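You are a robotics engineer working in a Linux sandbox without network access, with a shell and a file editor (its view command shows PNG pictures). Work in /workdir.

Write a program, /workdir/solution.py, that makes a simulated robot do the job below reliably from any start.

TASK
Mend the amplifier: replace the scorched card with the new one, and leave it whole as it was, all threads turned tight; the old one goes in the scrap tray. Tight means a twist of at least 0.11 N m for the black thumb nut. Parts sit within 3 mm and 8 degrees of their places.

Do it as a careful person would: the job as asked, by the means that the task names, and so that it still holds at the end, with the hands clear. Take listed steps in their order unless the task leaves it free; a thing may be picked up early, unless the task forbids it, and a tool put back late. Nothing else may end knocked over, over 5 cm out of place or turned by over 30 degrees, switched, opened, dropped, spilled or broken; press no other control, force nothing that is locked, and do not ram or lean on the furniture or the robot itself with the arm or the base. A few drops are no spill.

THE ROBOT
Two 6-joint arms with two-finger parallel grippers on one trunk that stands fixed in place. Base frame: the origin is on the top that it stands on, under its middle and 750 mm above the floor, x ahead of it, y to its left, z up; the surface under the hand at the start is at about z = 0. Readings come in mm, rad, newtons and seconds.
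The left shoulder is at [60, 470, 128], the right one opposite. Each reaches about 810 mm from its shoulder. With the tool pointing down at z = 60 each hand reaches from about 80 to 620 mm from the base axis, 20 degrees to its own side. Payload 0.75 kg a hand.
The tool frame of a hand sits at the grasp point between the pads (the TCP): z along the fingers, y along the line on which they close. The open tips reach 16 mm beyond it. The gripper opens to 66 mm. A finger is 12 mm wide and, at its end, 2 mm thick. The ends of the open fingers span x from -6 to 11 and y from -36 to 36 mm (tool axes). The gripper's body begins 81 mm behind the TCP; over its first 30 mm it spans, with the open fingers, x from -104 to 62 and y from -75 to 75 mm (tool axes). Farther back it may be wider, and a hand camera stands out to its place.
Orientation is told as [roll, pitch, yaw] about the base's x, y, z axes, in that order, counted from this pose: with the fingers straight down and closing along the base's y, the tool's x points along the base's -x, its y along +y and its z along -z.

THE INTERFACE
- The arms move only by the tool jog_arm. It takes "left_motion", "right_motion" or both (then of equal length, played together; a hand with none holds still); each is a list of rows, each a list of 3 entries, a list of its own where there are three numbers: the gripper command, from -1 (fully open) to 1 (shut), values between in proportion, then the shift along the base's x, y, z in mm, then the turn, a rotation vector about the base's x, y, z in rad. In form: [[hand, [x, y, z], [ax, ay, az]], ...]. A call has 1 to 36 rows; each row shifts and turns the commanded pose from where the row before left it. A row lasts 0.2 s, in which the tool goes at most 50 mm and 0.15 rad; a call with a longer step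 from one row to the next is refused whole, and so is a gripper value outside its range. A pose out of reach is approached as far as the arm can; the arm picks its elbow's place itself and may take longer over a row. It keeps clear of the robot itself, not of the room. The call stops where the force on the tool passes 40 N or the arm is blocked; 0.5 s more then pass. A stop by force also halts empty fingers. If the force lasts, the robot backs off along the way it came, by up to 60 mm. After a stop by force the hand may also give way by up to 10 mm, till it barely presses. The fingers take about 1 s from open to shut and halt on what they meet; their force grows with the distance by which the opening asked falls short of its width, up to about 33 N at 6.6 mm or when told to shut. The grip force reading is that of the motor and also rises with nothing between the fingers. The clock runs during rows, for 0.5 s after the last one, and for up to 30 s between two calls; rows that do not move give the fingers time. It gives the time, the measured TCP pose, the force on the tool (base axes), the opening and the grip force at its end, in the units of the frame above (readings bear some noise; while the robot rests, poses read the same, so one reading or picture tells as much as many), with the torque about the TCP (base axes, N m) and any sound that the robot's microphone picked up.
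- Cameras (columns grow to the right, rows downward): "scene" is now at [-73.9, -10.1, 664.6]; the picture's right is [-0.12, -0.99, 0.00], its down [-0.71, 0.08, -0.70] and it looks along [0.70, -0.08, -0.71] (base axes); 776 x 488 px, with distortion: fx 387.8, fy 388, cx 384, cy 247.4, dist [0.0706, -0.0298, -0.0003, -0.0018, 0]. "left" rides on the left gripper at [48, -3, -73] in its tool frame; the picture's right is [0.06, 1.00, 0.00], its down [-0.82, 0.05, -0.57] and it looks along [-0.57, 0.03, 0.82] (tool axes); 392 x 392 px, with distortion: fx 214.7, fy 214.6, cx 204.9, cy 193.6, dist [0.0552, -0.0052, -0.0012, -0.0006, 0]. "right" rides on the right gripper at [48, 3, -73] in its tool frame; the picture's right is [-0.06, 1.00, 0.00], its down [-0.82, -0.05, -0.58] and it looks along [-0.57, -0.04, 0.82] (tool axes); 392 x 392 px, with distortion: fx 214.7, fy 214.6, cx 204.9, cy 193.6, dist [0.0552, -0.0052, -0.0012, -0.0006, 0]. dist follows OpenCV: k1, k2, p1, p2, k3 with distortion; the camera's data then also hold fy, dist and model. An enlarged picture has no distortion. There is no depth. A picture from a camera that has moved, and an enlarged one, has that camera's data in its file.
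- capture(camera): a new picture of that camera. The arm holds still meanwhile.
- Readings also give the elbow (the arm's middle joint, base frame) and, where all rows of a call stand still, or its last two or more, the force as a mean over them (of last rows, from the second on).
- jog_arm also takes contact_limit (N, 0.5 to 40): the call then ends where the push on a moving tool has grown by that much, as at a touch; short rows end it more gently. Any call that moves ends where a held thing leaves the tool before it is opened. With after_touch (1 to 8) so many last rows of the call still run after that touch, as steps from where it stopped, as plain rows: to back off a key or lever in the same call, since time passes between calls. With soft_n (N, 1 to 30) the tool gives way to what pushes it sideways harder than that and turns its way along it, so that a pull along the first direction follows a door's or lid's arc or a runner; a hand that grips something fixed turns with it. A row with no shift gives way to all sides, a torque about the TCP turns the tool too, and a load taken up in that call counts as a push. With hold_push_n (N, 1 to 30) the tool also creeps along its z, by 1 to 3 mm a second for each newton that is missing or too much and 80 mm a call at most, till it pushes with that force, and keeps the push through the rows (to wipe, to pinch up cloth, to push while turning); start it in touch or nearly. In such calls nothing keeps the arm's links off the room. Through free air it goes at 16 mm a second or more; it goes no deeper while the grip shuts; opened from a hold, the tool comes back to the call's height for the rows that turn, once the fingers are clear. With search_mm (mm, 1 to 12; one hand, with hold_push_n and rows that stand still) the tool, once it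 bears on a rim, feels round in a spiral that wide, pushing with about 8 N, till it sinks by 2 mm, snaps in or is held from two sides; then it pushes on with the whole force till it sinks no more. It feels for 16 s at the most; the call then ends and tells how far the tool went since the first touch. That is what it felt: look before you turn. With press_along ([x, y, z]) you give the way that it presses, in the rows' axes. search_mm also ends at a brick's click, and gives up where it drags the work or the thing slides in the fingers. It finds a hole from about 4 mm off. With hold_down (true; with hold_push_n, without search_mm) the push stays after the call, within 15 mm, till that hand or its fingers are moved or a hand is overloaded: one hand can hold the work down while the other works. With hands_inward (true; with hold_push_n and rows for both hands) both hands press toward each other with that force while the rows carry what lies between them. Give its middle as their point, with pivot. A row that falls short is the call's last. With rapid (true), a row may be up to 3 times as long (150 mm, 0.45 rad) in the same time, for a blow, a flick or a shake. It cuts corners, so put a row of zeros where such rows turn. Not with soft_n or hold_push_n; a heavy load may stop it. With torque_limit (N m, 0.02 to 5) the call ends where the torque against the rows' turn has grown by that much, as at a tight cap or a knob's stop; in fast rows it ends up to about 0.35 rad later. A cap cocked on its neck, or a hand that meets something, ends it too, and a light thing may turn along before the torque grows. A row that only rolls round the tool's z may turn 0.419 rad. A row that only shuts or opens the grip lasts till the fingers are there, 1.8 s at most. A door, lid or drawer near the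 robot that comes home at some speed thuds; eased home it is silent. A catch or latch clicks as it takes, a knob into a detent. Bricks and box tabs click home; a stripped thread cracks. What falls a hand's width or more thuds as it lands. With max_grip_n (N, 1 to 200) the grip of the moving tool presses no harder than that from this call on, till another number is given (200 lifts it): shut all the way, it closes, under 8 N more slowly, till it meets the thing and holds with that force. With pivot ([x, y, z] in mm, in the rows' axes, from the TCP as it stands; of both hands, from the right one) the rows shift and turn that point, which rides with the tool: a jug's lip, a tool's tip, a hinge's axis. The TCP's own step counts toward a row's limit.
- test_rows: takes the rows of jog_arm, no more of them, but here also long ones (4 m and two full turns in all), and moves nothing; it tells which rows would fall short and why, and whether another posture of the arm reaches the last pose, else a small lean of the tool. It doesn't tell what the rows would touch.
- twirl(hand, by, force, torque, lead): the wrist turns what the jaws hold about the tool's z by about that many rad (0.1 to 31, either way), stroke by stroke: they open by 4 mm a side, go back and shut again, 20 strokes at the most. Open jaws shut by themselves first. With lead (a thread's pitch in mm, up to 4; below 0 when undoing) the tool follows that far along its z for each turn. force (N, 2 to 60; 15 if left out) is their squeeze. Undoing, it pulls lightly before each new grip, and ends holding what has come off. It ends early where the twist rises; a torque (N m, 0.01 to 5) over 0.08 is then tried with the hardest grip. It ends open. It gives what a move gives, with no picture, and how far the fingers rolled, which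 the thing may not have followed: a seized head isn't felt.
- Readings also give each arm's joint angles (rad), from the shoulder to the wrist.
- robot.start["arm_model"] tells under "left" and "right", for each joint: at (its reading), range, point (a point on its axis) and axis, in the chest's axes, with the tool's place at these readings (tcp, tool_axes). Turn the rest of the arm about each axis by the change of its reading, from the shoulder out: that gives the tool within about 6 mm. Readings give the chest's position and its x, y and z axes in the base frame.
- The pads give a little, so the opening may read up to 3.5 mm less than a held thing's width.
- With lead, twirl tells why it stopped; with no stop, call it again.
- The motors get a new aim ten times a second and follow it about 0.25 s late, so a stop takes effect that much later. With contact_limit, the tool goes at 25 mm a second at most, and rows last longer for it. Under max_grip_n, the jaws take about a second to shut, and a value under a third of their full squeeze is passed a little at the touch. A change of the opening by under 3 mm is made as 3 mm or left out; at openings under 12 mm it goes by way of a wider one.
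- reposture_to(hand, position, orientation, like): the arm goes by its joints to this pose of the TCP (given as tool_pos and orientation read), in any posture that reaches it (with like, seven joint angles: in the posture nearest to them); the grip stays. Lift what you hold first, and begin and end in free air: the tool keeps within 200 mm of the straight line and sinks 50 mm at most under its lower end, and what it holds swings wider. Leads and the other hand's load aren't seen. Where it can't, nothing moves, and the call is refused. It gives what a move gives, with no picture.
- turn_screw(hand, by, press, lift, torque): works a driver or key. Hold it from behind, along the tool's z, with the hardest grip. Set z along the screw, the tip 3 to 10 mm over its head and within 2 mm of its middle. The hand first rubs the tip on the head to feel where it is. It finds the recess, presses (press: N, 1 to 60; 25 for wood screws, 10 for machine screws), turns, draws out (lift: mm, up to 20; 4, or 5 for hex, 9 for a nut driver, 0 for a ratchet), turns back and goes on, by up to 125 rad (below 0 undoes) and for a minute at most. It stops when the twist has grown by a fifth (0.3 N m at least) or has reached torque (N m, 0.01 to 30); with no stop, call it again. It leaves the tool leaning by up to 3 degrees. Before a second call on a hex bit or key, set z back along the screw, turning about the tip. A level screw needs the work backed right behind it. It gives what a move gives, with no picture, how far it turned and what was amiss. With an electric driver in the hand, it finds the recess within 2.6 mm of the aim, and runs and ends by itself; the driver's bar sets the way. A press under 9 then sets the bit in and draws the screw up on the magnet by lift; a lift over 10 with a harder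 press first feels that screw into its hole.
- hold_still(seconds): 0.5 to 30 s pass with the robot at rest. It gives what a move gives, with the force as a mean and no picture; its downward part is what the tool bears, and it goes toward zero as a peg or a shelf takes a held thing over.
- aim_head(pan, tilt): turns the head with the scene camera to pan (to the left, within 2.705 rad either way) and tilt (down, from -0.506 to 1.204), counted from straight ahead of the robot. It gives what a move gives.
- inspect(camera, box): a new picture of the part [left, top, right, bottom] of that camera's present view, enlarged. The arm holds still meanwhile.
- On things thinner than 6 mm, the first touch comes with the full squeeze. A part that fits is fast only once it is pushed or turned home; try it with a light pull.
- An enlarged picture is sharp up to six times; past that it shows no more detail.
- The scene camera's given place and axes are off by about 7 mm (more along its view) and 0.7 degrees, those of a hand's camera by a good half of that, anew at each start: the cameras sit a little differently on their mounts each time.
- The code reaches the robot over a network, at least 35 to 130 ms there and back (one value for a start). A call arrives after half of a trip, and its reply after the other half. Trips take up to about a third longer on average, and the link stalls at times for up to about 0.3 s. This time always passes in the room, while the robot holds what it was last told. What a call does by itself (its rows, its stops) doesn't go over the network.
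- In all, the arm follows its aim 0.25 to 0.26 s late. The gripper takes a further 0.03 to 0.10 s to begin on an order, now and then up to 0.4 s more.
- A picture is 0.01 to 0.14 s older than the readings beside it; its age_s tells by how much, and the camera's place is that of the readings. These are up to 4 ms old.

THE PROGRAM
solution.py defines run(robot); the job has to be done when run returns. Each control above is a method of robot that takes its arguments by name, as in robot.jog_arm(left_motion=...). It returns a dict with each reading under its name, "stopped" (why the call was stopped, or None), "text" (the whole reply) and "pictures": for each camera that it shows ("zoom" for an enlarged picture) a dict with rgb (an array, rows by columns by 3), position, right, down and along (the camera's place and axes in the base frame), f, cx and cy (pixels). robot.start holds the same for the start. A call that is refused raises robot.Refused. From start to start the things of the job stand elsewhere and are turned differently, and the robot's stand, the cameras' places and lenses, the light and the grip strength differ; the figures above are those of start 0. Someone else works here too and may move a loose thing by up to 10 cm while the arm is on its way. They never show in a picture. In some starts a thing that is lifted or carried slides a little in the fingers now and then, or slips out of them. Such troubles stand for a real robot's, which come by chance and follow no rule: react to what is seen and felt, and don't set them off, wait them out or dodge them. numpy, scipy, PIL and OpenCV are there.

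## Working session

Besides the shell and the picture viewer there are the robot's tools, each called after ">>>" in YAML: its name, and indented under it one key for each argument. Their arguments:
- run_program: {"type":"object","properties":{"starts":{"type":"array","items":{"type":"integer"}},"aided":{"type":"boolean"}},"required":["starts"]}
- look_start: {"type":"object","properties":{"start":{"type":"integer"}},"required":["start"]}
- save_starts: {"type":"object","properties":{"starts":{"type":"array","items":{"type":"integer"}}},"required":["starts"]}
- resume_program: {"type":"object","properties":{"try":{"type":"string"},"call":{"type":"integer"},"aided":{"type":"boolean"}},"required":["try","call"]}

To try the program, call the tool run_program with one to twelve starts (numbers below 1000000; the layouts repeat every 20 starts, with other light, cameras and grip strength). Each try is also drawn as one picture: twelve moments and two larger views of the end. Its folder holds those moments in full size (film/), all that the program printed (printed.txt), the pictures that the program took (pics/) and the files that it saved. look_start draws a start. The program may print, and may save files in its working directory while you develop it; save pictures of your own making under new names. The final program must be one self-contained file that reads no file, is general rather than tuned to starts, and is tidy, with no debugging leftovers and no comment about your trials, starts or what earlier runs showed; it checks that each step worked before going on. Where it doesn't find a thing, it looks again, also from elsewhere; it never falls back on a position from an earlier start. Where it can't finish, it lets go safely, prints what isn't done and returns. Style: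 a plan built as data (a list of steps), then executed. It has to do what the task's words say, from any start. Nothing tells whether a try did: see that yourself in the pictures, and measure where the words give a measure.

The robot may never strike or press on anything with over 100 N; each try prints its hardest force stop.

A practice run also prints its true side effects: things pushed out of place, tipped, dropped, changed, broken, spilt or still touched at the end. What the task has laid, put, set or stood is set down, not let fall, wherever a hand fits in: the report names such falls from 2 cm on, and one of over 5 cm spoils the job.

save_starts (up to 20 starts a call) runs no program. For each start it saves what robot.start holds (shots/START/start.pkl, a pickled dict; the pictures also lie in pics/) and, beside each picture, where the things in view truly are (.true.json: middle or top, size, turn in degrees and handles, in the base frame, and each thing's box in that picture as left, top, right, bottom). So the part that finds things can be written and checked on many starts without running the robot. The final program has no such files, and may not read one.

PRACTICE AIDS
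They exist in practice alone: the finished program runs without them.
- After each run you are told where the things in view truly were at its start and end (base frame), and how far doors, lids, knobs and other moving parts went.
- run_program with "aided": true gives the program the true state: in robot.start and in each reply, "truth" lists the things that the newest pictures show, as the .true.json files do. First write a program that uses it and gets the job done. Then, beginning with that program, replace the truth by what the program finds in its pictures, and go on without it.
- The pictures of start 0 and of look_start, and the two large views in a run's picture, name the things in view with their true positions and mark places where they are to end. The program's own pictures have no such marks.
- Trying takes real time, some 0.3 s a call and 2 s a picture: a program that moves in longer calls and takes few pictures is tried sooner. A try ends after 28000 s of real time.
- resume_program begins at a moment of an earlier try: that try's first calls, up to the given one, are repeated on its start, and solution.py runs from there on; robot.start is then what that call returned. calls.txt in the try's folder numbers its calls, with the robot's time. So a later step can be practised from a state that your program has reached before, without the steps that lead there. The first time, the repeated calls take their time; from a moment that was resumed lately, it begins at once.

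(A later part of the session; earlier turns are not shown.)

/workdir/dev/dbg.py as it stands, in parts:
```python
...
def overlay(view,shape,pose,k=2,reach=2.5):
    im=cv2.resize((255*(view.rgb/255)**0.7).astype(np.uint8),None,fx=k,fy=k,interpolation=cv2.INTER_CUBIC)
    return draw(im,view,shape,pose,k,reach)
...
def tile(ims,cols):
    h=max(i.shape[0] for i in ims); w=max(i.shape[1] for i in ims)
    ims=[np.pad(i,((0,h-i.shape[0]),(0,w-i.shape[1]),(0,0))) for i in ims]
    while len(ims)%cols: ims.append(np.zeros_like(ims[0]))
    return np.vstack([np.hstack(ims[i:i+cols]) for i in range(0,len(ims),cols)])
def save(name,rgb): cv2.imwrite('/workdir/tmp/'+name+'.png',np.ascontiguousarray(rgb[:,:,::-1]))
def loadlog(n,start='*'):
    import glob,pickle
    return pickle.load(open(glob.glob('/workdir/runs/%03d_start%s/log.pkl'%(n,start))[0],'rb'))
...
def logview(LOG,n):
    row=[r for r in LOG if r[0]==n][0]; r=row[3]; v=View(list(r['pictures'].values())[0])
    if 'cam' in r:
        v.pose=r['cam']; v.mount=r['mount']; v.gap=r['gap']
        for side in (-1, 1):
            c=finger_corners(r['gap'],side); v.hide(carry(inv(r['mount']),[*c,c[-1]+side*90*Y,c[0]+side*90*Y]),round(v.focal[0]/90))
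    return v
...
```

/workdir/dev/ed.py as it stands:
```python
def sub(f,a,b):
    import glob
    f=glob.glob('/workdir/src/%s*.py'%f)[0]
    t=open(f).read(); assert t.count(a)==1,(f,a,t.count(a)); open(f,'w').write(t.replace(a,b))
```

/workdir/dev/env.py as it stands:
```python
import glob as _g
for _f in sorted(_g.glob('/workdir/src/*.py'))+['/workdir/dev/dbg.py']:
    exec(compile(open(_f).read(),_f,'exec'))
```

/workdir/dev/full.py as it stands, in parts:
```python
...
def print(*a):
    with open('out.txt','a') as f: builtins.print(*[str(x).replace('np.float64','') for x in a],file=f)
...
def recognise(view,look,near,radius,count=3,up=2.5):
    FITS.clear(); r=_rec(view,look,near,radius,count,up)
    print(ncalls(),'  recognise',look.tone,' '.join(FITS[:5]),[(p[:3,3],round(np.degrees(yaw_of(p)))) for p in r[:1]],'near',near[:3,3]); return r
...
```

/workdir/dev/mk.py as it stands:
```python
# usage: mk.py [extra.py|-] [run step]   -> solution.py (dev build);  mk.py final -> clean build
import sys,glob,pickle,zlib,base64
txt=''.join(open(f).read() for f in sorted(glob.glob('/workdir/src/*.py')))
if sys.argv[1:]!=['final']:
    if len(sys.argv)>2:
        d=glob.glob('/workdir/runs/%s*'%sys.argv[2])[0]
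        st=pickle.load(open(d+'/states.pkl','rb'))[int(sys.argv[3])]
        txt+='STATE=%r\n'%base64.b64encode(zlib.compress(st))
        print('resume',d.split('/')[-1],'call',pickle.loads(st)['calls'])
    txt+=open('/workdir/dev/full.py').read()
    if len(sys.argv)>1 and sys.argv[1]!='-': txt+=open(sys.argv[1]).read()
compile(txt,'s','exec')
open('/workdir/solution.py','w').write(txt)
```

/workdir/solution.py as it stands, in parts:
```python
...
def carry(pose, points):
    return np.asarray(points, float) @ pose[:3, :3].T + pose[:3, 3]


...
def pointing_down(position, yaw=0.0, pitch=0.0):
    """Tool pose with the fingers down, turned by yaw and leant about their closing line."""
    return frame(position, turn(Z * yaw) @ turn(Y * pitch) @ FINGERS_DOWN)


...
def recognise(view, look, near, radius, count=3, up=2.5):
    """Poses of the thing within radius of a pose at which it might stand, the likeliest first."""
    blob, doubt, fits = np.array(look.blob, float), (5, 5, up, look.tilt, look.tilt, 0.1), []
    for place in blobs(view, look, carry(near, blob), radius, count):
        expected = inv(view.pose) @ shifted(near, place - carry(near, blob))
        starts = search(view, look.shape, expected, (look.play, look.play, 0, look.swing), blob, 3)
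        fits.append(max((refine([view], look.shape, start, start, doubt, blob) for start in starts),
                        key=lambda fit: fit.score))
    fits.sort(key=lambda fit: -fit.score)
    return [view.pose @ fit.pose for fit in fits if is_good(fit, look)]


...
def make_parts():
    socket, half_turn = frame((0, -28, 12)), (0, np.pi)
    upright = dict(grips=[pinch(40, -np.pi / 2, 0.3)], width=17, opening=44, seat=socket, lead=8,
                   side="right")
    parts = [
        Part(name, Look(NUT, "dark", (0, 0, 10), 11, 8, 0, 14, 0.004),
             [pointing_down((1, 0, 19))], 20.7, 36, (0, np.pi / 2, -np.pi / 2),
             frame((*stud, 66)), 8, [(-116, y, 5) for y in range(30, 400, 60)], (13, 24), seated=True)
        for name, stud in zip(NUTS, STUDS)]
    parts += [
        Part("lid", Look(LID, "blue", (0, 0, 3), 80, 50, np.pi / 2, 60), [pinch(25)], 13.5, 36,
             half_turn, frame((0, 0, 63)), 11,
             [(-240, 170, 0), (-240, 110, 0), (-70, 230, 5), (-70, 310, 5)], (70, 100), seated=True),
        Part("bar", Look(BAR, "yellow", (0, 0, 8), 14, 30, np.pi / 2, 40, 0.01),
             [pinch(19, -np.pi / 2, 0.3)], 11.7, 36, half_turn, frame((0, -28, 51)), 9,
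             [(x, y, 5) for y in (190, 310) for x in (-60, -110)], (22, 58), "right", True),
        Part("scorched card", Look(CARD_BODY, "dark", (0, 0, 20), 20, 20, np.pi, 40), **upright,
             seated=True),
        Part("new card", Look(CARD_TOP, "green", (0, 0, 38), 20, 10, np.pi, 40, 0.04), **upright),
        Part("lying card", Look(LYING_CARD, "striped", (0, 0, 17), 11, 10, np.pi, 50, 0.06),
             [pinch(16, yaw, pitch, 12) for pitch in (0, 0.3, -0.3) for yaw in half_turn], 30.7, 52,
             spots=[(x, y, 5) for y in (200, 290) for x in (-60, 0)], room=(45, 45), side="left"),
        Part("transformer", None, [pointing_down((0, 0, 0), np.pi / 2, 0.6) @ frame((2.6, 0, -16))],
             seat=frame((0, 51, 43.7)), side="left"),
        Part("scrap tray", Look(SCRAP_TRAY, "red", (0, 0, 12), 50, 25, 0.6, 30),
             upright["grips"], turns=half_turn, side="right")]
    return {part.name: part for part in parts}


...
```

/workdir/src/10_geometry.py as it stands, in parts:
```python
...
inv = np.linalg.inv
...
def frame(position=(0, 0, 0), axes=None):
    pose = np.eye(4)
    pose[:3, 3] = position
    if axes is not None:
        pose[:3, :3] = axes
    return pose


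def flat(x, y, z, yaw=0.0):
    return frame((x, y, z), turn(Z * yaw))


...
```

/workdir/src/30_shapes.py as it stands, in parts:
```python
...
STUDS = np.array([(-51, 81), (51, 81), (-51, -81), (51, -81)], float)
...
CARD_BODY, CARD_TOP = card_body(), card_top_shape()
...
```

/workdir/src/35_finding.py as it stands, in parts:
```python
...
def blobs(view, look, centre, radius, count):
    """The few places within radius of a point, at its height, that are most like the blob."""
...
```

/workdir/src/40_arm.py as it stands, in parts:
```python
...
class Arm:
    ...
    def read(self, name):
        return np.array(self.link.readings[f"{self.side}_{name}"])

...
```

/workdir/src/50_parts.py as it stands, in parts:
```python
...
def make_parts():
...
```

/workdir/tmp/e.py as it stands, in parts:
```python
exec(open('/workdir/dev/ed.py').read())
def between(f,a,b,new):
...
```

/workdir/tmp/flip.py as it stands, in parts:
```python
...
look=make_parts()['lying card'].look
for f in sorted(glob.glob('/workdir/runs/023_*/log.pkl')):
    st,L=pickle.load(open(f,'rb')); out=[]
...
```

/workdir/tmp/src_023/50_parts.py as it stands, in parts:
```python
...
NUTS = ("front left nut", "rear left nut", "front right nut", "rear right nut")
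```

View /workdir/tmp/a.png

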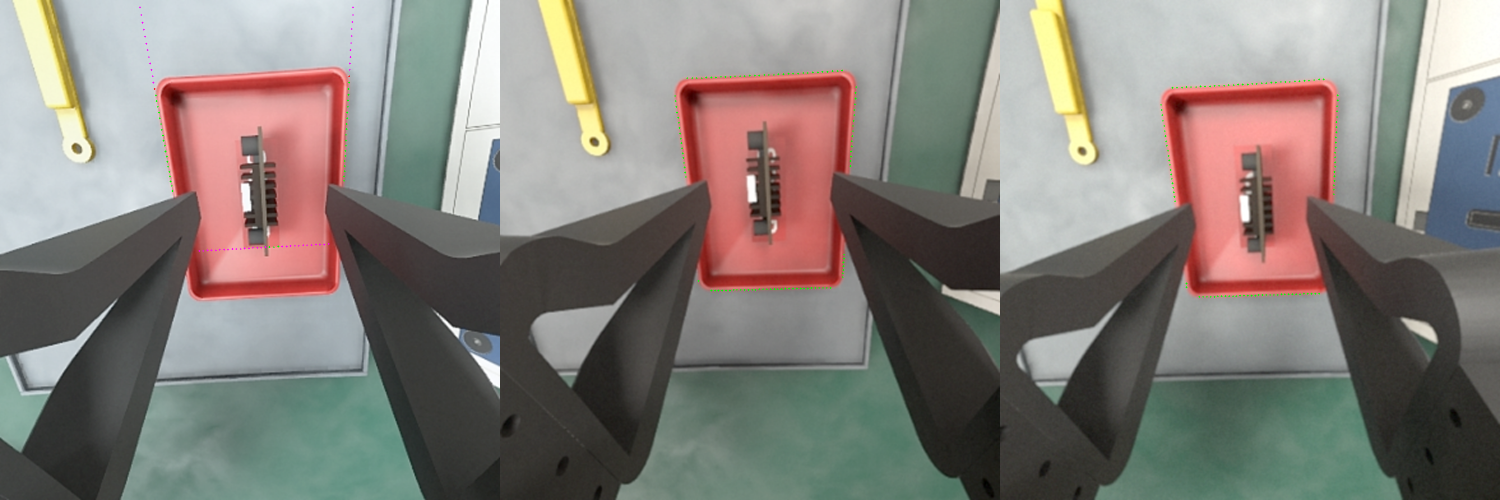

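```bash
cd /workdir; grep "recognise red" runs/023_start2/out.txt; cat > tmp/t.py <<'E'
exec(open('/workdir/dev/env.py').read())
P=make_parts(); ims=[]; look=P['scrap tray'].look
for s in (2,0,3,5,9,12,15,16):
    st,L=loadlog(23,s); S=pickle.load(open('/workdir/runs/023_start%d/states.pkl'%s,'rb'))
    a=pickle.loads(S[14]); b=pickle.loads(S[15]); held=a['parts']['scorched card']['held']
    pics=[x for x in L if a['calls']<x[0]<=b['calls'] and 'cam' in x[3]]
    v=logview(L,pics[0][0]); v.solids=[(inv(v.mount)@held,CARD_BODY.boxes)]; out=[]
    for d in ((0,0),(20,20),(-20,-20),(0,40)):
        near=flat(*(a['amp']@frame((50+d[0],-270+d[1],5)))[:3,3])
        g0=is_good; FITS=[]
        def is_good(f,l): FITS.append('%d/%.2f'%(f.matched,f.share)); return g0(f,l)
        res=recognise(v,look,near,120,4); is_good=g0
        out.append('%s %s blob %s'%(FITS[:1],[p[:2,3].round() for p in res[:1]],blobs(v,look,near[:3,3],120,4)[:1,:2].round()))
    print(s,' | '.join(out))
    if s in (2,9): ims.append(cv2.resize(overlay(v,look.shape,inv(v.pose)@res[0]),(500,500)))
save('a',tile(ims,2))
E
python3 tmp/t.py | sed 's/array//g'
```

```text
177   recognise red 126/0.83 [(array([ 388.6, -195.3,    7.6]), -1)] near [ 360.2 -116.     4. ]
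179   recognise red 84/0.96 [(array([ 387.3, -187.7,    8.4]), 0)] near [ 388.6 -195.3    7.6]
2 ['53/0.55'] [([ 387., -175.])] blob [[ 405. -161.]] | ['52/0.56'] [([ 387., -148.])] blob [[ 405. -161.]] | ['53/0.55'] [([ 387., -174.])] blob [[ 405. -161.]] | ['53/0.55'] [([ 387., -175.])] blob [[ 405. -161.]]
0 ['86/0.98'] [([ 403., -243.])] blob [[ 421. -216.]] | ['85/0.98'] [([ 403., -243.])] blob [[ 421. -216.]] | ['85/0.98'] [([ 403., -243.])] blob [[ 421. -216.]] | ['85/0.98'] [([ 403., -243.])] blob [[ 421. -216.]]
3 ['87/0.96'] [([ 395., -244.])] blob [[ 413. -220.]] | ['87/0.96'] [([ 395., -244.])] blob [[ 413. -220.]] | ['87/0.96'] [([ 395., -244.])] blob [[ 413. -220.]] | ['87/0.96'] [([ 395., -244.])] blob [[ 413. -220.]]
5 ['81/0.98'] [([ 375., -265.])] blob [[ 391. -235.]] | ['80/0.97'] [([ 375., -265.])] blob [[ 391. -235.]] | ['80/0.97'] [([ 375., -265.])] blob [[ 391. -235.]] | ['80/0.97'] [([ 375., -265.])] blob [[ 391. -235.]]
9 ['83/0.97'] [([ 389., -289.])] blob [[ 403. -264.]] | ['82/0.96'] [([ 389., -289.])] blob [[ 403. -264.]] | ['82/0.96'] [([ 389., -289.])] blob [[ 403. -264.]] | ['82/0.96'] [([ 389., -289.])] blob [[ 403. -264.]]
12 ['96/0.97'] [([ 385., -247.])] blob [[ 398. -222.]] | ['96/0.97'] [([ 385., -247.])] blob [[ 398. -222.]] | ['95/0.97'] [([ 385., -247.])] blob [[ 398. -222.]] | ['96/0.97'] [([ 385., -247.])] blob [[ 398. -222.]]
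15 ['87/0.97'] [([ 395., -250.])] blob [[ 408. -223.]] | ['87/0.97'] [([ 395., -250.])] blob [[ 408. -223.]] | ['87/0.97'] [([ 395., -250.])] blob [[ 413. -223.]] | ['87/0.96'] [([ 395., -250.])] blob [[ 409. -223.]]
16 ['88/0.97'] [([ 407., -250.])] blob [[ 423. -228.]] | ['88/0.97'] [([ 407., -250.])] blob [[ 423. -228.]] | ['88/0.97'] [([ 407., -250.])] blob [[ 423. -228.]] | ['88/0.97'] [([ 407., -250.])] blob [[ 423. -228.]]
```

```bash
cd /workdir; cat > tmp/p.py <<'E'
exec(open('/workdir/dev/ed.py').read())
sub('50','''(0, 0, 12), 50, 25, 0.6, 30)''','''(0, 0, 12), 50, 45, 0.6, 45)''')
sub('35','''    for place in blobs(view, look, carry(near, blob), radius, count):''','''    for place in [carry(near, blob), *blobs(view, look, carry(near, blob), radius, count)]:''')
E
python3 tmp/p.py; python3 tmp/t.py | sed 's/array//g' | cut -c1-150 | head -3; python3 dev/mk.py; python3 -m pyflakes solution.py 2>/dev/null | head; python3 - <<'E'
exec(open('/workdir/dev/env.py').read())
P=make_parts()
print(P['transformer'].grips[0].pose, pointing_down((0, 0, 0), np.pi / 2, 0.6) @ frame((2.6, 0, -16)))
for g in P['front left nut'].grips+P['lying card'].grips[::4]:
    print(g.makeshift,g.width,carry(g.pose,[(-2.6,0,16),(7.7,0,16)]).round(1).tolist())
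E
```

```text
2 ['85/0.97'] [([ 387., -188.])] blob [[ 405. -161.]] | ['85/0.97'] [([ 387., -188.])] blob [[ 405. -161.]] | ['85/0.97'] [([ 387., -188.])] blob [[ 4
0 ['85/0.98'] [([ 403., -243.])] blob [[ 421. -216.]] | ['85/0.98'] [([ 403., -243.])] blob [[ 421. -216.]] | ['85/0.98'] [([ 403., -243.])] blob [[ 4
3 ['88/0.97'] [([ 395., -244.])] blob [[ 413. -220.]] | ['88/0.97'] [([ 395., -244.])] blob [[ 413. -220.]] | ['87/0.97'] [([ 395., -244.])] blob [[ 4
[[-0.   -1.   -0.    0.  ]
 [-0.83  0.   -0.56  6.89]
 [ 0.56  0.   -0.83 14.67]
 [ 0.    0.    0.    1.  ]] [[-0.   -1.   -0.    0.  ]
 [-0.83  0.   -0.56  6.89]
 [ 0.56  0.   -0.83 14.67]
 [ 0.    0.    0.    1.  ]]
False 20.7 [[2.6, 0.0, 3.0], [-7.7, 0.0, 3.0]]
True 20.7 [[1.6, 0.0, 1.8], [-7.4, 0.0, 6.7]]
True 20.7 [[7.4, 0.0, 6.7], [-1.7, 0.0, 1.7]]
False 30.7 [[5.1, 0.0, 12.0], [-5.2, 0.0, 12.0]]
True 30.7 [[3.7, 0.0, 11.4], [-6.1, 0.0, 14.5]]
True 30.7 [[6.1, 0.0, 14.4], [-3.8, 0.0, 11.4]]
True 30.7 [[2.0, 0.0, 11.3], [-6.6, 0.0, 17.1]]
True 30.7 [[6.5, 0.0, 17.1], [-2.0, 0.0, 11.3]]
```

>>> run_program:
  starts: [0,9,15,2,1,4,6,7,8,10,11,14]
  aided: true

```text
start 0: the program ran to its end; ended at 1227 s after 641 calls; force stops 0; side effects: none; picture: runs/024_start0/film.png
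truly, at the start (base frame, mm): amplifier lid middle [340.0, 20.0, 76.0], turned -90.0 degrees; new card middle [509.0, 78.0, 9.0], turned 171.0 degrees; black thumb nut middle [289.0, 101.0, 73.0], turned -90.0 degrees; black thumb nut middle [391.0, 101.0, 73.0], turned -90.0 degrees; black thumb nut middle [289.0, -61.0, 73.0], turned -90.0 degrees; black thumb nut middle [391.0, -61.0, 73.0], turned -90.0 degrees; scrap top [390.0, -250.0, 9.0], turned -90.0 degrees; bench amplifier middle [335.0, 20.0, 40.0], turned -90.0 degrees; repair tray middle [330.0, 20.0, 7.0], turned -90.0 degrees; scrap tray middle [390.0, -250.0, 16.0], turned -90.0 degrees; amplifier leaflet middle [596.0, -189.0, 133.0], turned -93.0 degrees; team t-shirt middle [602.0, 262.0, 44.0], its own corners (two of the hem, then the upper outer ends) [[509.0, 255.0, 3.0], [612.0, 281.0, 2.0], [521.0, 138.0, 12.0], [534.0, 322.0, 1.0]], the middle of its top edge [711.0, 231.0, 4.0], 12% lying open
truly, at the end (base frame, mm): amplifier lid middle [326.0, 19.0, 76.0], turned -91.0 degrees; black thumb nut middle [275.0, 101.0, 73.0], turned 53.0 degrees; black thumb nut middle [377.0, 100.0, 73.0], turned 15.0 degrees; black thumb nut middle [273.0, -61.0, 73.0], turned 45.0 degrees; black thumb nut middle [375.0, -62.0, 73.0], turned -17.0 degrees; scorched card middle [392.0, -247.0, 28.0], turned -90.0 degrees; scrap top [390.0, -250.0, 9.0], turned -90.0 degrees; scrap tray middle [390.0, -250.0, 16.0], turned -90.0 degrees

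start 9: the program ran to its end; ended at 1083 s after 545 calls; force stops 0; side effects: none; picture: runs/024_start9/film.png
truly, at the start (base frame, mm): amplifier lid middle [340.0, -30.0, 76.0], turned -90.0 degrees; new card middle [342.0, 197.0, 14.0], turned -153.0 degrees; black thumb nut middle [289.0, 51.0, 73.0], turned -90.0 degrees; black thumb nut middle [391.0, 51.0, 73.0], turned -90.0 degrees; black thumb nut middle [289.0, -111.0, 73.0], turned -90.0 degrees; black thumb nut middle [391.0, -111.0, 73.0], turned -90.0 degrees; scrap top [390.0, -300.0, 9.0], turned -90.0 degrees; bench amplifier middle [334.0, -30.0, 40.0], turned -90.0 degrees; scrap tray middle [390.0, -300.0, 16.0], turned -90.0 degrees; repair tray middle [330.0, -30.0, 7.0], turned -90.0 degrees; amplifier leaflet middle [616.0, -171.0, 133.0], turned -90.0 degrees; team t-shirt middle [602.0, 212.0, 44.0], its own corners (two of the hem, then the upper outer ends) [[509.0, 205.0, 3.0], [612.0, 231.0, 2.0], [521.0, 88.0, 12.0], [534.0, 272.0, 1.0]], the middle of its top edge [711.0, 181.0, 4.0], 12% lying open
truly, at the end (base frame, mm): amplifier lid middle [329.0, -27.0, 75.0], turned -90.0 degrees; black thumb nut middle [277.0, 53.0, 73.0], turned 47.0 degrees; black thumb nut middle [379.0, 53.0, 73.0], turned 50.0 degrees; black thumb nut middle [277.0, -109.0, 73.0], turned 65.0 degrees; black thumb nut middle [379.0, -109.0, 73.0], turned 48.0 degrees; scorched card middle [391.0, -296.0, 28.0], turned -89.0 degrees; scrap top [390.0, -300.0, 9.0], turned -90.0 degrees; scrap tray middle [390.0, -300.0, 16.0], turned -90.0 degrees

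start 15: the program ran to its end; ended at 1160 s after 549 calls; force stops 0; side effects: none; picture: runs/024_start15/film.png
truly, at the start (base frame, mm): amplifier lid middle [340.0, 20.0, 76.0], turned -90.0 degrees; new card middle [436.0, 83.0, 14.0], turned 107.0 degrees; black thumb nut middle [289.0, 101.0, 73.0], turned -90.0 degrees; black thumb nut middle [391.0, 101.0, 73.0], turned -90.0 degrees; black thumb nut middle [289.0, -61.0, 73.0], turned -90.0 degrees; black thumb nut middle [391.0, -61.0, 73.0], turned -90.0 degrees; scrap top [390.0, -250.0, 9.0], turned -90.0 degrees; bench amplifier middle [335.0, 20.0, 40.0], turned -90.0 degrees; repair tray middle [330.0, 20.0, 7.0], turned -90.0 degrees; scrap tray middle [390.0, -250.0, 16.0], turned -90.0 degrees; amplifier leaflet middle [602.0, -135.0, 133.0], turned -92.0 degrees; team t-shirt middle [602.0, 262.0, 44.0], its own corners (two of the hem, then the upper outer ends) [[509.0, 255.0, 3.0], [612.0, 281.0, 2.0], [521.0, 138.0, 12.0], [534.0, 322.0, 1.0]], the middle of its top edge [711.0, 231.0, 4.0], 12% lying open
truly, at the end (base frame, mm): amplifier lid middle [323.0, 16.0, 76.0], turned -93.0 degrees; black thumb nut middle [278.0, 101.0, 73.0], turned 124.0 degrees; black thumb nut middle [379.0, 95.0, 73.0], turned 20.0 degrees; black thumb nut middle [269.0, -61.0, 73.0], turned -156.0 degrees; black thumb nut middle [371.0, -66.0, 73.0], turned 65.0 degrees; scorched card middle [391.0, -250.0, 28.0], turned -91.0 degrees; scrap top [390.0, -250.0, 9.0], turned -90.0 degrees; scrap tray middle [390.0, -250.0, 16.0], turned -90.0 degrees

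start 2: the program ran to its end; ended at 303 s after 141 calls; force stops 0; side effects: none; picture: runs/024_start2/film.png
truly, at the start (base frame, mm): amplifier lid middle [340.0, 70.0, 76.0], turned -90.0 degrees; new card middle [274.0, 253.0, 14.0], turned 77.0 degrees; black thumb nut middle [289.0, 151.0, 73.0], turned -90.0 degrees; black thumb nut middle [391.0, 151.0, 73.0], turned -90.0 degrees; black thumb nut middle [289.0, -11.0, 73.0], turned -90.0 degrees; black thumb nut middle [391.0, -11.0, 73.0], turned -90.0 degrees; scrap top [390.0, -200.0, 9.0], turned -90.0 degrees; bench amplifier middle [335.0, 70.0, 40.0], turned -90.0 degrees; repair tray middle [330.0, 70.0, 7.0], turned -90.0 degrees; scrap tray middle [390.0, -200.0, 16.0], turned -90.0 degrees; amplifier leaflet middle [605.0, -115.0, 133.0], turned -88.0 degrees; team t-shirt middle [602.0, 313.0, 44.0], its own corners (two of the hem, then the upper outer ends) [[509.0, 305.0, 3.0], [612.0, 331.0, 2.0], [521.0, 189.0, 12.0], [534.0, 372.0, 1.0]], the middle of its top edge [711.0, 281.0, 4.0], 12% lying open
truly, at the end (base frame, mm): amplifier lid middle [337.0, 72.0, 76.0], turned -89.0 degrees; new card middle [274.0, 253.0, 14.0], turned 77.0 degrees; black thumb nut middle [222.0, 99.0, 12.0], turned -33.0 degrees; black thumb nut middle [222.0, 160.0, 12.0], turned -34.0 degrees; black thumb nut middle [218.0, 43.0, 12.0], turned -162.0 degrees; black thumb nut middle [389.0, -8.0, 73.0], turned -89.0 degrees; scrap top [390.0, -200.0, 9.0], turned -90.0 degrees; scrap tray middle [390.0, -200.0, 16.0], turned -90.0 degrees; bench amplifier middle [332.0, 72.0, 40.0], turned -89.0 degrees; team t-shirt middle [602.0, 313.0, 44.0], its own corners (two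 of the hem, then the upper outer ends) [[509.0, 305.0, 3.0], [612.0, 331.0, 2.0], [521.0, 189.0, 12.0], [534.0, 372.0, 1.0]], the middle of its top edge [711.0, 281.0, 4.0], 12% lying open; repair tray middle [330.0, 70.0, 7.0], turned -90.0 degrees
GAVE UP at undo the rear right nut

start 1: the program ran to its end; ended at 760 s after 437 calls; force stops 0; side effects: none; picture: runs/024_start1/film.png
truly, at the start (base frame, mm): amplifier lid middle [340.0, 70.0, 76.0], turned -90.0 degrees; new card middle [322.0, 261.0, 14.0], turned 135.0 degrees; black thumb nut middle [289.0, 151.0, 73.0], turned -90.0 degrees; black thumb nut middle [391.0, 151.0, 73.0], turned -90.0 degrees; black thumb nut middle [289.0, -11.0, 73.0], turned -90.0 degrees; black thumb nut middle [391.0, -11.0, 73.0], turned -90.0 degrees; scrap top [390.0, -200.0, 9.0], turned -90.0 degrees; bench amplifier middle [335.0, 70.0, 40.0], turned -90.0 degrees; repair tray middle [330.0, 70.0, 7.0], turned -90.0 degrees; scrap tray middle [390.0, -200.0, 16.0], turned -90.0 degrees; amplifier leaflet middle [604.0, -194.0, 133.0], turned -90.0 degrees; team t-shirt middle [602.0, 312.0, 44.0], its own corners (two of the hem, then the upper outer ends) [[509.0, 305.0, 3.0], [612.0, 331.0, 2.0], [521.0, 188.0, 12.0], [534.0, 372.0, 1.0]], the middle of its top edge [711.0, 281.0, 4.0], 12% lying open
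truly, at the end (base frame, mm): amplifier lid middle [304.0, 67.0, 76.0], turned -65.0 degrees; black thumb nut middle [224.0, 120.0, 77.0], turned -96.0 degrees; black thumb nut middle [223.0, 160.0, 12.0], turned -39.0 degrees; black thumb nut middle [219.0, 44.0, 12.0], turned -154.0 degrees; black thumb nut middle [220.0, -16.0, 12.0], turned -163.0 degrees; scorched card middle [417.0, -194.0, 18.0], turned -92.0 degrees; scrap top [391.0, -200.0, 9.0], turned -90.0 degrees; scrap tray middle [391.0, -200.0, 16.0], turned -90.0 degrees; bench amplifier middle [299.0, 66.0, 40.0], turned -65.0 degrees; team t-shirt middle [602.0, 312.0, 44.0], its own corners (two of the hem, then the upper outer ends) [[509.0, 305.0, 3.0], [612.0, 331.0, 2.0], [521.0, 188.0, 12.0], [534.0, 372.0, 1.0]], the middle of its top edge [711.0, 281.0, 4.0], 12% lying open; repair tray middle [330.0, 70.0, 7.0], turned -90.0 degrees
GAVE UP at start the front left nut

start 4: the program ran to its end; ended at 1181 s after 585 calls; force stops 0; side effects: none; picture: runs/024_start4/film.png
truly, at the start (base frame, mm): amplifier lid middle [340.0, 20.0, 76.0], turned -90.0 degrees; new card middle [289.0, 178.0, 14.0], turned -92.0 degrees; black thumb nut middle [289.0, 101.0, 73.0], turned -90.0 degrees; black thumb nut middle [391.0, 101.0, 73.0], turned -90.0 degrees; black thumb nut middle [289.0, -61.0, 73.0], turned -90.0 degrees; black thumb nut middle [391.0, -61.0, 73.0], turned -90.0 degrees; scrap top [390.0, -250.0, 9.0], turned -90.0 degrees; bench amplifier middle [335.0, 20.0, 40.0], turned -90.0 degrees; repair tray middle [330.0, 20.0, 7.0], turned -90.0 degrees; scrap tray middle [390.0, -250.0, 16.0], turned -90.0 degrees; amplifier leaflet middle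 [610.0, -138.0, 133.0], turned -91.0 degrees; team t-shirt middle [602.0, 263.0, 44.0], its own corners (two of the hem, then the upper outer ends) [[509.0, 255.0, 3.0], [612.0, 281.0, 2.0], [521.0, 139.0, 12.0], [534.0, 322.0, 1.0]], the middle of its top edge [711.0, 231.0, 4.0], 12% lying open
truly, at the end (base frame, mm): amplifier lid middle [324.0, 14.0, 76.0], turned -93.0 degrees; black thumb nut middle [277.0, 98.0, 73.0], turned 44.0 degrees; black thumb nut middle [378.0, 93.0, 73.0], turned 40.0 degrees; black thumb nut middle [268.0, -64.0, 73.0], turned 29.0 degrees; black thumb nut middle [370.0, -69.0, 73.0], turned 58.0 degrees; scorched card middle [392.0, -249.0, 28.0], turned -90.0 degrees; scrap top [390.0, -250.0, 9.0], turned -90.0 degrees; scrap tray middle [390.0, -250.0, 16.0], turned -90.0 degrees

start 6: the program ran to its end; ended at 557 s after 281 calls; force stops 0; side effects: none; picture: runs/024_start6/film.png
truly, at the start (base frame, mm): amplifier lid middle [340.0, 20.0, 76.0], turned -90.0 degrees; new card middle [295.0, 247.0, 14.0], turned 7.0 degrees; black thumb nut middle [289.0, 101.0, 73.0], turned -90.0 degrees; black thumb nut middle [391.0, 101.0, 73.0], turned -90.0 degrees; black thumb nut middle [289.0, -61.0, 73.0], turned -90.0 degrees; black thumb nut middle [391.0, -61.0, 73.0], turned -90.0 degrees; scrap top [390.0, -250.0, 9.0], turned -90.0 degrees; bench amplifier middle [335.0, 20.0, 40.0], turned -90.0 degrees; repair tray middle [330.0, 20.0, 7.0], turned -90.0 degrees; scrap tray middle [390.0, -250.0, 16.0], turned -90.0 degrees; team t-shirt middle [602.0, 262.0, 44.0], its own corners (two of the hem, then the upper outer ends) [[509.0, 255.0, 3.0], [612.0, 281.0, 2.0], [521.0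, 138.0, 12.0], [534.0, 322.0, 1.0]], the middle of its top edge [711.0, 231.0, 4.0], 12% lying open; amplifier leaflet middle [602.0, -153.0, 133.0], turned -88.0 degrees
truly, at the end (base frame, mm): amplifier lid middle [335.0, 23.0, 87.0], turned -90.0 degrees; new card middle [295.0, 248.0, 14.0], turned 7.0 degrees; black thumb nut middle [225.0, 50.0, 12.0], turned -41.0 degrees; black thumb nut middle [224.0, 114.0, 12.0], turned -39.0 degrees; black thumb nut middle [224.0, -9.0, 12.0], turned -159.0 degrees; black thumb nut middle [221.0, -68.0, 12.0], turned -136.0 degrees; scorched card middle [336.0, -8.0, 31.0], turned -90.0 degrees; scrap top [390.0, -250.0, 9.0], turned -90.0 degrees; scrap tray middle [390.0, -250.0, 16.0], turned -90.0 degrees; team t-shirt middle [602.0, 262.0, 44.0], its own corners (two of the hem, then the upper outer ends) [[509.0, 255.0, 3.0], [612.0, 281.0, 2.0], [521.0, 138.0, 12.0], [534.0, 322.0, 1.0]], the middle of its top edge [711.0, 231.0, 4.0], 12% lying open
GAVE UP at put the lid aside

start 7: the program ran to its end; ended at 1191 s after 594 calls; force stops 0; side effects: none; picture: runs/024_start7/film.png
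truly, at the start (base frame, mm): amplifier lid middle [340.0, 20.0, 76.0], turned -90.0 degrees; new card middle [316.0, 237.0, 14.0], turned 73.0 degrees; black thumb nut middle [289.0, 101.0, 73.0], turned -90.0 degrees; black thumb nut middle [391.0, 101.0, 73.0], turned -90.0 degrees; black thumb nut middle [289.0, -61.0, 73.0], turned -90.0 degrees; black thumb nut middle [391.0, -61.0, 73.0], turned -90.0 degrees; scrap top [390.0, -250.0, 9.0], turned -90.0 degrees; bench amplifier middle [335.0, 20.0, 40.0], turned -90.0 degrees; repair tray middle [330.0, 20.0, 7.0], turned -90.0 degrees; scrap tray middle [390.0, -250.0, 16.0], turned -90.0 degrees; amplifier leaflet middle [599.0, -198.0, 133.0], turned -94.0 degrees; team t-shirt middle [602.0, 262.0, 44.0], its own corners (two of the hem, then the upper outer ends) [[509.0, 255.0, 3.0], [612.0, 281.0, 2.0], [521.0, 138.0, 12.0], [534.0, 322.0, 1.0]], the middle of its top edge [711.0, 231.0, 4.0], 12% lying open
truly, at the end (base frame, mm): amplifier lid middle [327.0, 21.0, 75.0], turned -92.0 degrees; black thumb nut middle [280.0, 103.0, 73.0], turned 159.0 degrees; black thumb nut middle [381.0, 99.0, 73.0], turned 54.0 degrees; black thumb nut middle [273.0, -59.0, 73.0], turned 34.0 degrees; black thumb nut middle [375.0, -63.0, 73.0], turned 37.0 degrees; scorched card middle [390.0, -250.0, 28.0], turned -90.0 degrees; scrap top [390.0, -250.0, 9.0], turned -90.0 degrees; scrap tray middle [390.0, -250.0, 16.0], turned -90.0 degrees

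start 8: the program ran to its end; ended at 1153 s after 587 calls; force stops 0; side effects: none; picture: runs/024_start8/film.png
truly, at the start (base frame, mm): amplifier lid middle [340.0, 20.0, 76.0], turned -90.0 degrees; new card middle [326.0, 193.0, 14.0], turned -23.0 degrees; black thumb nut middle [289.0, 101.0, 73.0], turned -90.0 degrees; black thumb nut middle [391.0, 101.0, 73.0], turned -90.0 degrees; black thumb nut middle [289.0, -61.0, 73.0], turned -90.0 degrees; black thumb nut middle [391.0, -61.0, 73.0], turned -90.0 degrees; scrap top [390.0, -250.0, 9.0], turned -90.0 degrees; bench amplifier middle [335.0, 20.0, 40.0], turned -90.0 degrees; repair tray middle [330.0, 20.0, 7.0], turned -90.0 degrees; scrap tray middle [390.0, -250.0, 16.0], turned -90.0 degrees; amplifier leaflet middle [626.0, -174.0, 133.0], turned -90.0 degrees; team t-shirt middle [602.0, 262.0, 44.0], its own corners (two of the hem, then the upper outer ends) [[509.0, 255.0, 3.0], [612.0, 281.0, 2.0], [521.0, 138.0, 12.0], [534.0, 322.0, 1.0]], the middle of its top edge [711.0, 231.0, 4.0], 12% lying open
truly, at the end (base frame, mm): amplifier lid middle [327.0, 20.0, 75.0], turned -91.0 degrees; black thumb nut middle [277.0, 102.0, 73.0], turned 43.0 degrees; black thumb nut middle [379.0, 99.0, 73.0], turned 56.0 degrees; black thumb nut middle [273.0, -60.0, 73.0], turned 44.0 degrees; black thumb nut middle [375.0, -63.0, 73.0], turned -11.0 degrees; scorched card middle [392.0, -252.0, 28.0], turned -90.0 degrees; scrap top [390.0, -250.0, 9.0], turned -90.0 degrees; scrap tray middle [390.0, -250.0, 16.0], turned -90.0 degrees
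GAVE UP at stand clear and look the amplifier over

start 10: the program ran to its end; ended at 1044 s after 524 calls; force stops 0; side effects: none; picture: runs/024_start10/film.png
truly, at the start (base frame, mm): amplifier lid middle [340.0, 20.0, 76.0], turned -90.0 degrees; new card middle [334.0, 240.0, 14.0], turned 132.0 degrees; black thumb nut middle [289.0, 101.0, 73.0], turned -90.0 degrees; black thumb nut middle [391.0, 101.0, 73.0], turned -90.0 degrees; black thumb nut middle [289.0, -61.0, 73.0], turned -90.0 degrees; black thumb nut middle [391.0, -61.0, 73.0], turned -90.0 degrees; scrap top [390.0, -250.0, 9.0], turned -90.0 degrees; bench amplifier middle [335.0, 20.0, 40.0], turned -90.0 degrees; scrap tray middle [390.0, -250.0, 16.0], turned -90.0 degrees; repair tray middle [330.0, 20.0, 7.0], turned -90.0 degrees; amplifier leaflet middle [602.0, -225.0, 133.0], turned -88.0 degrees; team t-shirt middle [602.0, 262.0, 44.0], its own corners (two of the hem, then the upper outer ends) [[509.0, 255.0, 3.0], [612.0, 281.0, 2.0], [521.0, 138.0, 12.0], [534.0, 322.0, 1.0]], the middle of its top edge [711.0, 231.0, 4.0], 12% lying open
truly, at the end (base frame, mm): amplifier lid middle [329.0, 18.0, 76.0], turned -91.0 degrees; black thumb nut middle [278.0, 101.0, 73.0], turned 53.0 degrees; black thumb nut middle [380.0, 100.0, 73.0], turned 51.0 degrees; black thumb nut middle [276.0, -61.0, 73.0], turned 50.0 degrees; black thumb nut middle [378.0, -62.0, 73.0], turned -5.0 degrees; scorched card middle [390.0, -247.0, 28.0], turned -90.0 degrees; scrap top [390.0, -250.0, 9.0], turned -90.0 degrees; scrap tray middle [390.0, -250.0, 16.0], turned -90.0 degrees; amplifier leaflet middle [602.0, -225.0, 133.0], turned -88.0 degrees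; team t-shirt middle [602.0, 262.0, 44.0], its own corners (two of the hem, then the upper outer ends) [[509.0, 255.0, 3.0], [612.0, 281.0, 2.0], [521.0, 138.0, 12.0], [534.0, 322.0, 1.0]], the middle of its top edge [711.0, 231.0, 4.0], 12% lying open

start 11: the program ran to its end; ended at 1098 s after 538 calls; force stops 0; side effects: none; picture: runs/024_start11/film.png
truly, at the start (base frame, mm): amplifier lid middle [340.0, 20.0, 76.0], turned -90.0 degrees; new card middle [308.0, 249.0, 14.0], turned -151.0 degrees; black thumb nut middle [289.0, 101.0, 73.0], turned -90.0 degrees; black thumb nut middle [391.0, 101.0, 73.0], turned -90.0 degrees; black thumb nut middle [289.0, -61.0, 73.0], turned -90.0 degrees; black thumb nut middle [391.0, -61.0, 73.0], turned -90.0 degrees; scrap top [390.0, -250.0, 9.0], turned -90.0 degrees; scrap tray middle [390.0, -250.0, 16.0], turned -90.0 degrees; bench amplifier middle [335.0, 20.0, 40.0], turned -90.0 degrees; repair tray middle [330.0, 20.0, 7.0], turned -90.0 degrees; amplifier leaflet middle [599.0, -197.0, 133.0], turned -87.0 degrees; team t-shirt middle [602.0, 262.0, 44.0], its own corners (two of the hem, then the upper outer ends) [[509.0, 255.0, 3.0], [612.0, 281.0, 2.0], [521.0, 138.0, 12.0], [534.0, 322.0, 1.0]], the middle of its top edge [711.0, 231.0, 4.0], 12% lying open
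truly, at the end (base frame, mm): amplifier lid middle [329.0, 22.0, 75.0], turned -89.0 degrees; black thumb nut middle [276.0, 102.0, 73.0], turned -27.0 degrees; black thumb nut middle [378.0, 104.0, 73.0], turned -3.0 degrees; black thumb nut middle [279.0, -60.0, 73.0], turned 57.0 degrees; black thumb nut middle [381.0, -58.0, 73.0], turned 63.0 degrees; scorched card middle [391.0, -248.0, 28.0], turned -90.0 degrees; scrap top [390.0, -250.0, 9.0], turned -90.0 degrees; scrap tray middle [390.0, -250.0, 16.0], turned -90.0 degrees

start 14: the program ran to its end; ended at 1270 s after 737 calls; force stops 0; side effects: none; picture: runs/024_start14/film.png
truly, at the start (base frame, mm): amplifier lid middle [340.0, 70.0, 76.0], turned -90.0 degrees; new card middle [310.0, 304.0, 14.0], turned 46.0 degrees; black thumb nut middle [289.0, 151.0, 73.0], turned -90.0 degrees; black thumb nut middle [391.0, 151.0, 73.0], turned -90.0 degrees; black thumb nut middle [289.0, -11.0, 73.0], turned -90.0 degrees; black thumb nut middle [391.0, -11.0, 73.0], turned -90.0 degrees; scrap top [390.0, -200.0, 9.0], turned -90.0 degrees; bench amplifier middle [335.0, 70.0, 40.0], turned -90.0 degrees; scrap tray middle [390.0, -200.0, 16.0], turned -90.0 degrees; repair tray middle [330.0, 70.0, 7.0], turned -90.0 degrees; amplifier leaflet middle [612.0, -112.0, 133.0], turned -93.0 degrees; team t-shirt middle [602.0, 312.0, 44.0], its own corners (two of the hem, then the upper outer ends) [[509.0, 305.0, 3.0], [612.0, 331.0, 2.0], [521.0, 188.0, 12.0], [534.0, 372.0, 1.0]], the middle of its top edge [711.0, 281.0, 4.0], 12% lying open
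truly, at the end (base frame, mm): amplifier lid middle [329.0, 74.0, 76.0], turned -87.0 degrees; black thumb nut middle [274.0, 152.0, 73.0], turned -78.0 degrees; black thumb nut middle [376.0, 157.0, 73.0], turned 50.0 degrees; black thumb nut middle [273.0, -238.0, 12.0], turned 18.0 degrees; black thumb nut middle [216.0, -21.0, 12.0], turned -163.0 degrees; scorched card middle [392.0, -197.0, 28.0], turned -90.0 degrees; scrap top [390.0, -200.0, 9.0], turned -90.0 degrees; scrap tray middle [390.0, -200.0, 16.0], turned -90.0 degrees; bench amplifier middle [324.0, 74.0, 40.0], turned -87.0 degrees; team t-shirt middle [602.0, 312.0, 44.0], its own corners (two of the hem, then the upper outer ends) [[509.0, 305.0, 3.0], [612.0, 331.0, 2.0], [521.0, 188.0, 12.0], [534.0, 372.0, 1.0]], the middle of its top edge [711.0, 281.0, 4.0], 12% lying open; repair tray middle [330.0, 70.0, 7.0], turned -90.0 degrees
GAVE UP at start the front right nut
```

```bash
cd /workdir; for s in 0 9 15 2 1 4 6 7 8 10 11 14; do echo "#### $s"; grep -E "Trouble|SOUND.*(thud|crack)|REFUSED|Traceback" runs/024_start$s/out.txt | sed 's/Trouble while trying to //' | cut -c1-150 | uniq -c; done
```

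```text
#### 0
      1 217 SOUND thud
      1 plug in the new card: stopped in row 12 (left hand): the held thing left the tool; the commanded pose is now the measured one
      1 start the rear right nut: the rear right nut doesn't take the thread
#### 9
      1 start the front right nut: the front right nut isn't seen where it should be
#### 15
#### 2
      5 undo the rear right nut: a place is out of reach
#### 1
      1 start the front left nut: the front left nut doesn't take the thread
      1 start the front left nut: stopped in row 7 (left hand): the held thing left the tool; the commanded pose is now the measured one
      1 start the front left nut: the front left nut isn't seen where it should be
      1 start the front left nut: stopped in row 7 (left hand): the held thing left the tool; the commanded pose is now the measured one
      1 start the front left nut: the front left nut is nowhere to be seen
#### 4
      1 start the rear right nut: the rear right nut doesn't take the thread
#### 6
      1 put the lid aside: stopped in row 4 (left hand): the held thing left the tool; the commanded pose is now the measured one
      4 put the lid aside: the lid is nowhere to be seen
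#### 7
      1 start the rear right nut: the rear right nut isn't seen where it should be
#### 8
      5 stand clear and look the amplifier over: the amplifier doesn't look whole
#### 10
      1 start the front left nut: the front left nut isn't seen where it should be
#### 11
#### 14
      1 start the front right nut: stopped in row 4 (right hand): the held thing left the tool; the commanded pose is now the measured one
      2 start the front right nut: the front right nut doesn't take the thread
      1 start the front right nut: the front right nut isn't seen where it should be
      1 start the front right nut: the front right nut doesn't take the thread
```

```bash
cd /workdir; cat > dev/thr.py <<'E'
import sys
exec(open('/workdir/dev/env.py').read())
import glob,re
run=int(sys.argv[1])
for d in sorted(glob.glob('/workdir/runs/%03d_start*'%run)):
    st,L=pickle.load(open(d+'/log.pkl','rb')); by={x[0]:x for x in L}; step=None; out=[]; lid=None
    lids={}
    for x in L:
        for t in x[3].get('truth',[]):
            if 'lid' in t['name'] and 'centre' in t: lid=t
        lids[x[0]]=lid
    for line in open(d+'/out.txt'):
        m=re.match(r'== (\d+) (.*?) \|',line)
        if m:
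            step=m[2]
            if step.startswith('start the'): k=NUTS.index(step[10:]); out.append('\n   '+''.join(w[0] for w in step.split()[2:4]).upper()+':')
        m=re.match(r'(\d+)\s+settle .* q6 -2\.[89].* true \[(.*?)\] y\S+ t(\d+)',line)
        if m and step.startswith('start the'):
            t=lids[int(m[1])]; stud=carry(flat(*t['centre'][:2],0,np.radians(t['yaw']+90)),(*STUDS[k],0))
            p=np.array(m[2].split(),float); out.append('(%d,%d|%d%s)'%(*np.round(p[:2]-stud[:2]),p[2],' t'+m[3] if int(m[3])>3 else ''))
    print(d.split('/')[-1],re.sub(r'\n   ',' ',' '.join(out)))
E
python3 dev/thr.py 24
```

```text
024_start0  FL: (-2,1|83) (1,1|84) (-4,1|83)  RL: (-2,1|82)  FR: (-3,-1|84)  RR: (-3,-1|83) (3,2|81) (-1,2|81) (4,5|82) (4,1|82) (-2,-1|83)
024_start1  FL: (-2,1|83) (-1,1|82) (-1,1|81) (-1,1|80) (-1,2|78)
024_start10  FL: (-2,1|82)  RL: (-3,1|81)  FR: (-3,-1|83)  RR: (-3,-1|83)
024_start11  FL: (-2,1|84) (1,1|84)  RL: (-2,1|83) (0,1|82)  FR: (-2,-1|83) (1,-1|82)  RR: (-4,-1|83) (-2,-2|81)
024_start14  FL: (-2,1|83)  RL: (-3,2|83) (0,0|82)  FR: (-2,-1|82) (-2,-4|84 t11) (-3,-2|84 t180) (-1,0|87 t179) (-6,-1|88 t180) (-3,1|88 t180) (-3,-2|88 t180) (-3,0|87 t179) (-1,0|88 t179) (-5,0|88 t180) (-2,2|87 t179) (-3,-2|88 t179) (-3,-1|88 t179) (-1,-1|87 t180) (-5,-1|85 t179) (-3,1|87 t179) (-3,-3|87 t179)
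024_start15  FL: (-3,1|83)  RL: (-2,1|83)  FR: (-2,-1|83)  RR: (-2,-1|83) (1,0|84) (-3,1|82) (0,4|82) (1,0|83)
024_start2 
024_start4  FL: (-1,2|82)  RL: (-1,1|78)  FR: (-4,0|83)  RR: (-3,-1|81) (5,4|81) (-5,-1|82 t16) (-2,2|82 t15) (3,3|83) (-2,-1|82)
024_start6 
024_start7  FL: (-3,1|84)  RL: (-2,1|82)  FR: (-4,-1|83) (0,-1|83) (-2,-1|83) (2,0|83)  RR: (-2,-2|82) (3,1|83) (-1,0|83)
024_start8  FL: (-2,1|84)  RL: (-2,1|83)  FR: (-2,0|83)  RR: (-4,-2|82) (3,2|82) (0,3|83)
024_start9  FL: (-2,1|84)  RL: (-2,1|83)  FR: (-4,-1|83) (-1,0|82)  RR: (-4,-2|82)
```

```bash
cd /workdir; python3 dev/thr.py 23 | grep FL; cat > dev/drift.py <<'E'
import sys
exec(open('/workdir/dev/env.py').read())
import glob,re
run=int(sys.argv[1])
for d in sorted(glob.glob('/workdir/runs/%03d_start*'%run)):
    if len(sys.argv)>2 and d.split('start')[-1] not in sys.argv[2:]: continue
    st,L=pickle.load(open(d+'/log.pkl','rb')); steps=[(int(m[2]),int(m[1])) for m in (re.match(r'== (\d+) .*call (\d+)',l) for l in open(d+'/out.txt')) if m]
    last=None; out=[]
    for n,c,kw,r,rd in L:
        step=max(k for c0,k in steps if c0<n)
        T=[t for t in r.get('truth',[]) if ('lid' in t['name'] and t['centre'][2]>70 and t['centre'][2]<78 and (step<9 or step>17))]
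        if T:
            p=np.array([*T[0]['centre'][:2],T[0]['yaw']])
            if last is not None and abs(p-last).max()>=1.5: out.append('%d/s%d:%s'%(n,step,(p-last).astype(int).tolist())); last=p
            if last is None: last=p
    print(d.split('/')[-1],' '.join(out).replace(', ',','))
E
python3 dev/drift.py 24 0 4 15 10 1; python3 dev/drift.py 23 3 5
```

```text
023_start12  FL: (0,-1|84)
023_start2  FL: (2,0|83) (3,0|85) (0,0|84)
023_start3  FL: (0,-1|83)  RL: (0,-1|82)  FR: (1,2|86)  RR: (0,0|82)
023_start5  FL: (1,-1|83)  RL: (-1,0|82) (1,0|81) (-2,0|83)  FR: (-1,1|82)  RR: (-1,-1|82) (5,1|82) (0,1|83)
024_start0 51/s3:[-2,2,1] 100/s7:[-1,-2,0] 381/s19:[-2,0,0] 421/s20:[-2,2,1] 432/s21:[-1,2,2] 536/s24:[-2,-2,-2] 610/s24:[-3,-2,-2]
024_start1 26/s1:[-2,2,0] 98/s7:[-3,-2,0] 314/s18:[2,-1,0] 315/s18:[-2,1,0] 331/s18:[-2,1,1] 334/s18:[-1,2,1] 337/s18:[2,2,-2] 340/s18:[0,-2,0] 349/s18:[2,-5,1] 358/s18:[-13,-3,12] 389/s18:[-19,2,12]
024_start10 80/s5:[-2,0,1] 103/s7:[-2,-1,-1] 293/s18:[2,-1,0] 336/s18:[-2,1,0] 387/s20:[-3,2,1] 491/s24:[-2,-1,0] 505/s25:[-2,-2,-2]
024_start15 77/s5:[-2,0,1] 100/s7:[-2,-2,-2] 332/s19:[-2,3,0] 376/s20:[-2,1,1] 389/s21:[-1,2,1] 429/s22:[-1,-2,0] 443/s23:[-2,-2,0] 502/s24:[-2,0,-2] 512/s24:[1,-2,0] 515/s24:[-2,0,-1] 532/s25:[-1,-2,-1]
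024_start4 49/s3:[-2,2,1] 77/s5:[0,-2,0] 98/s7:[-3,-2,-1] 325/s19:[-1,3,0] 364/s20:[-2,1,0] 377/s21:[0,1,2] 421/s22:[-1,-2,-1] 432/s23:[-1,-2,0] 480/s24:[-4,-2,-2] 488/s24:[4,2,3] 507/s24:[-2,-1,-2] 508/s24:[-1,-2,-1] 554/s24:[-2,0,-1] 566/s25:[-1,-2,-1]
023_start3 307/s18:[-1,-2,-1] 384/s20:[-1,2,2] 496/s24:[-1,-2,-1]
023_start5 308/s18:[-2,0,1] 511/s24:[-2,0,0] 531/s24:[-2,-1,-1]
```

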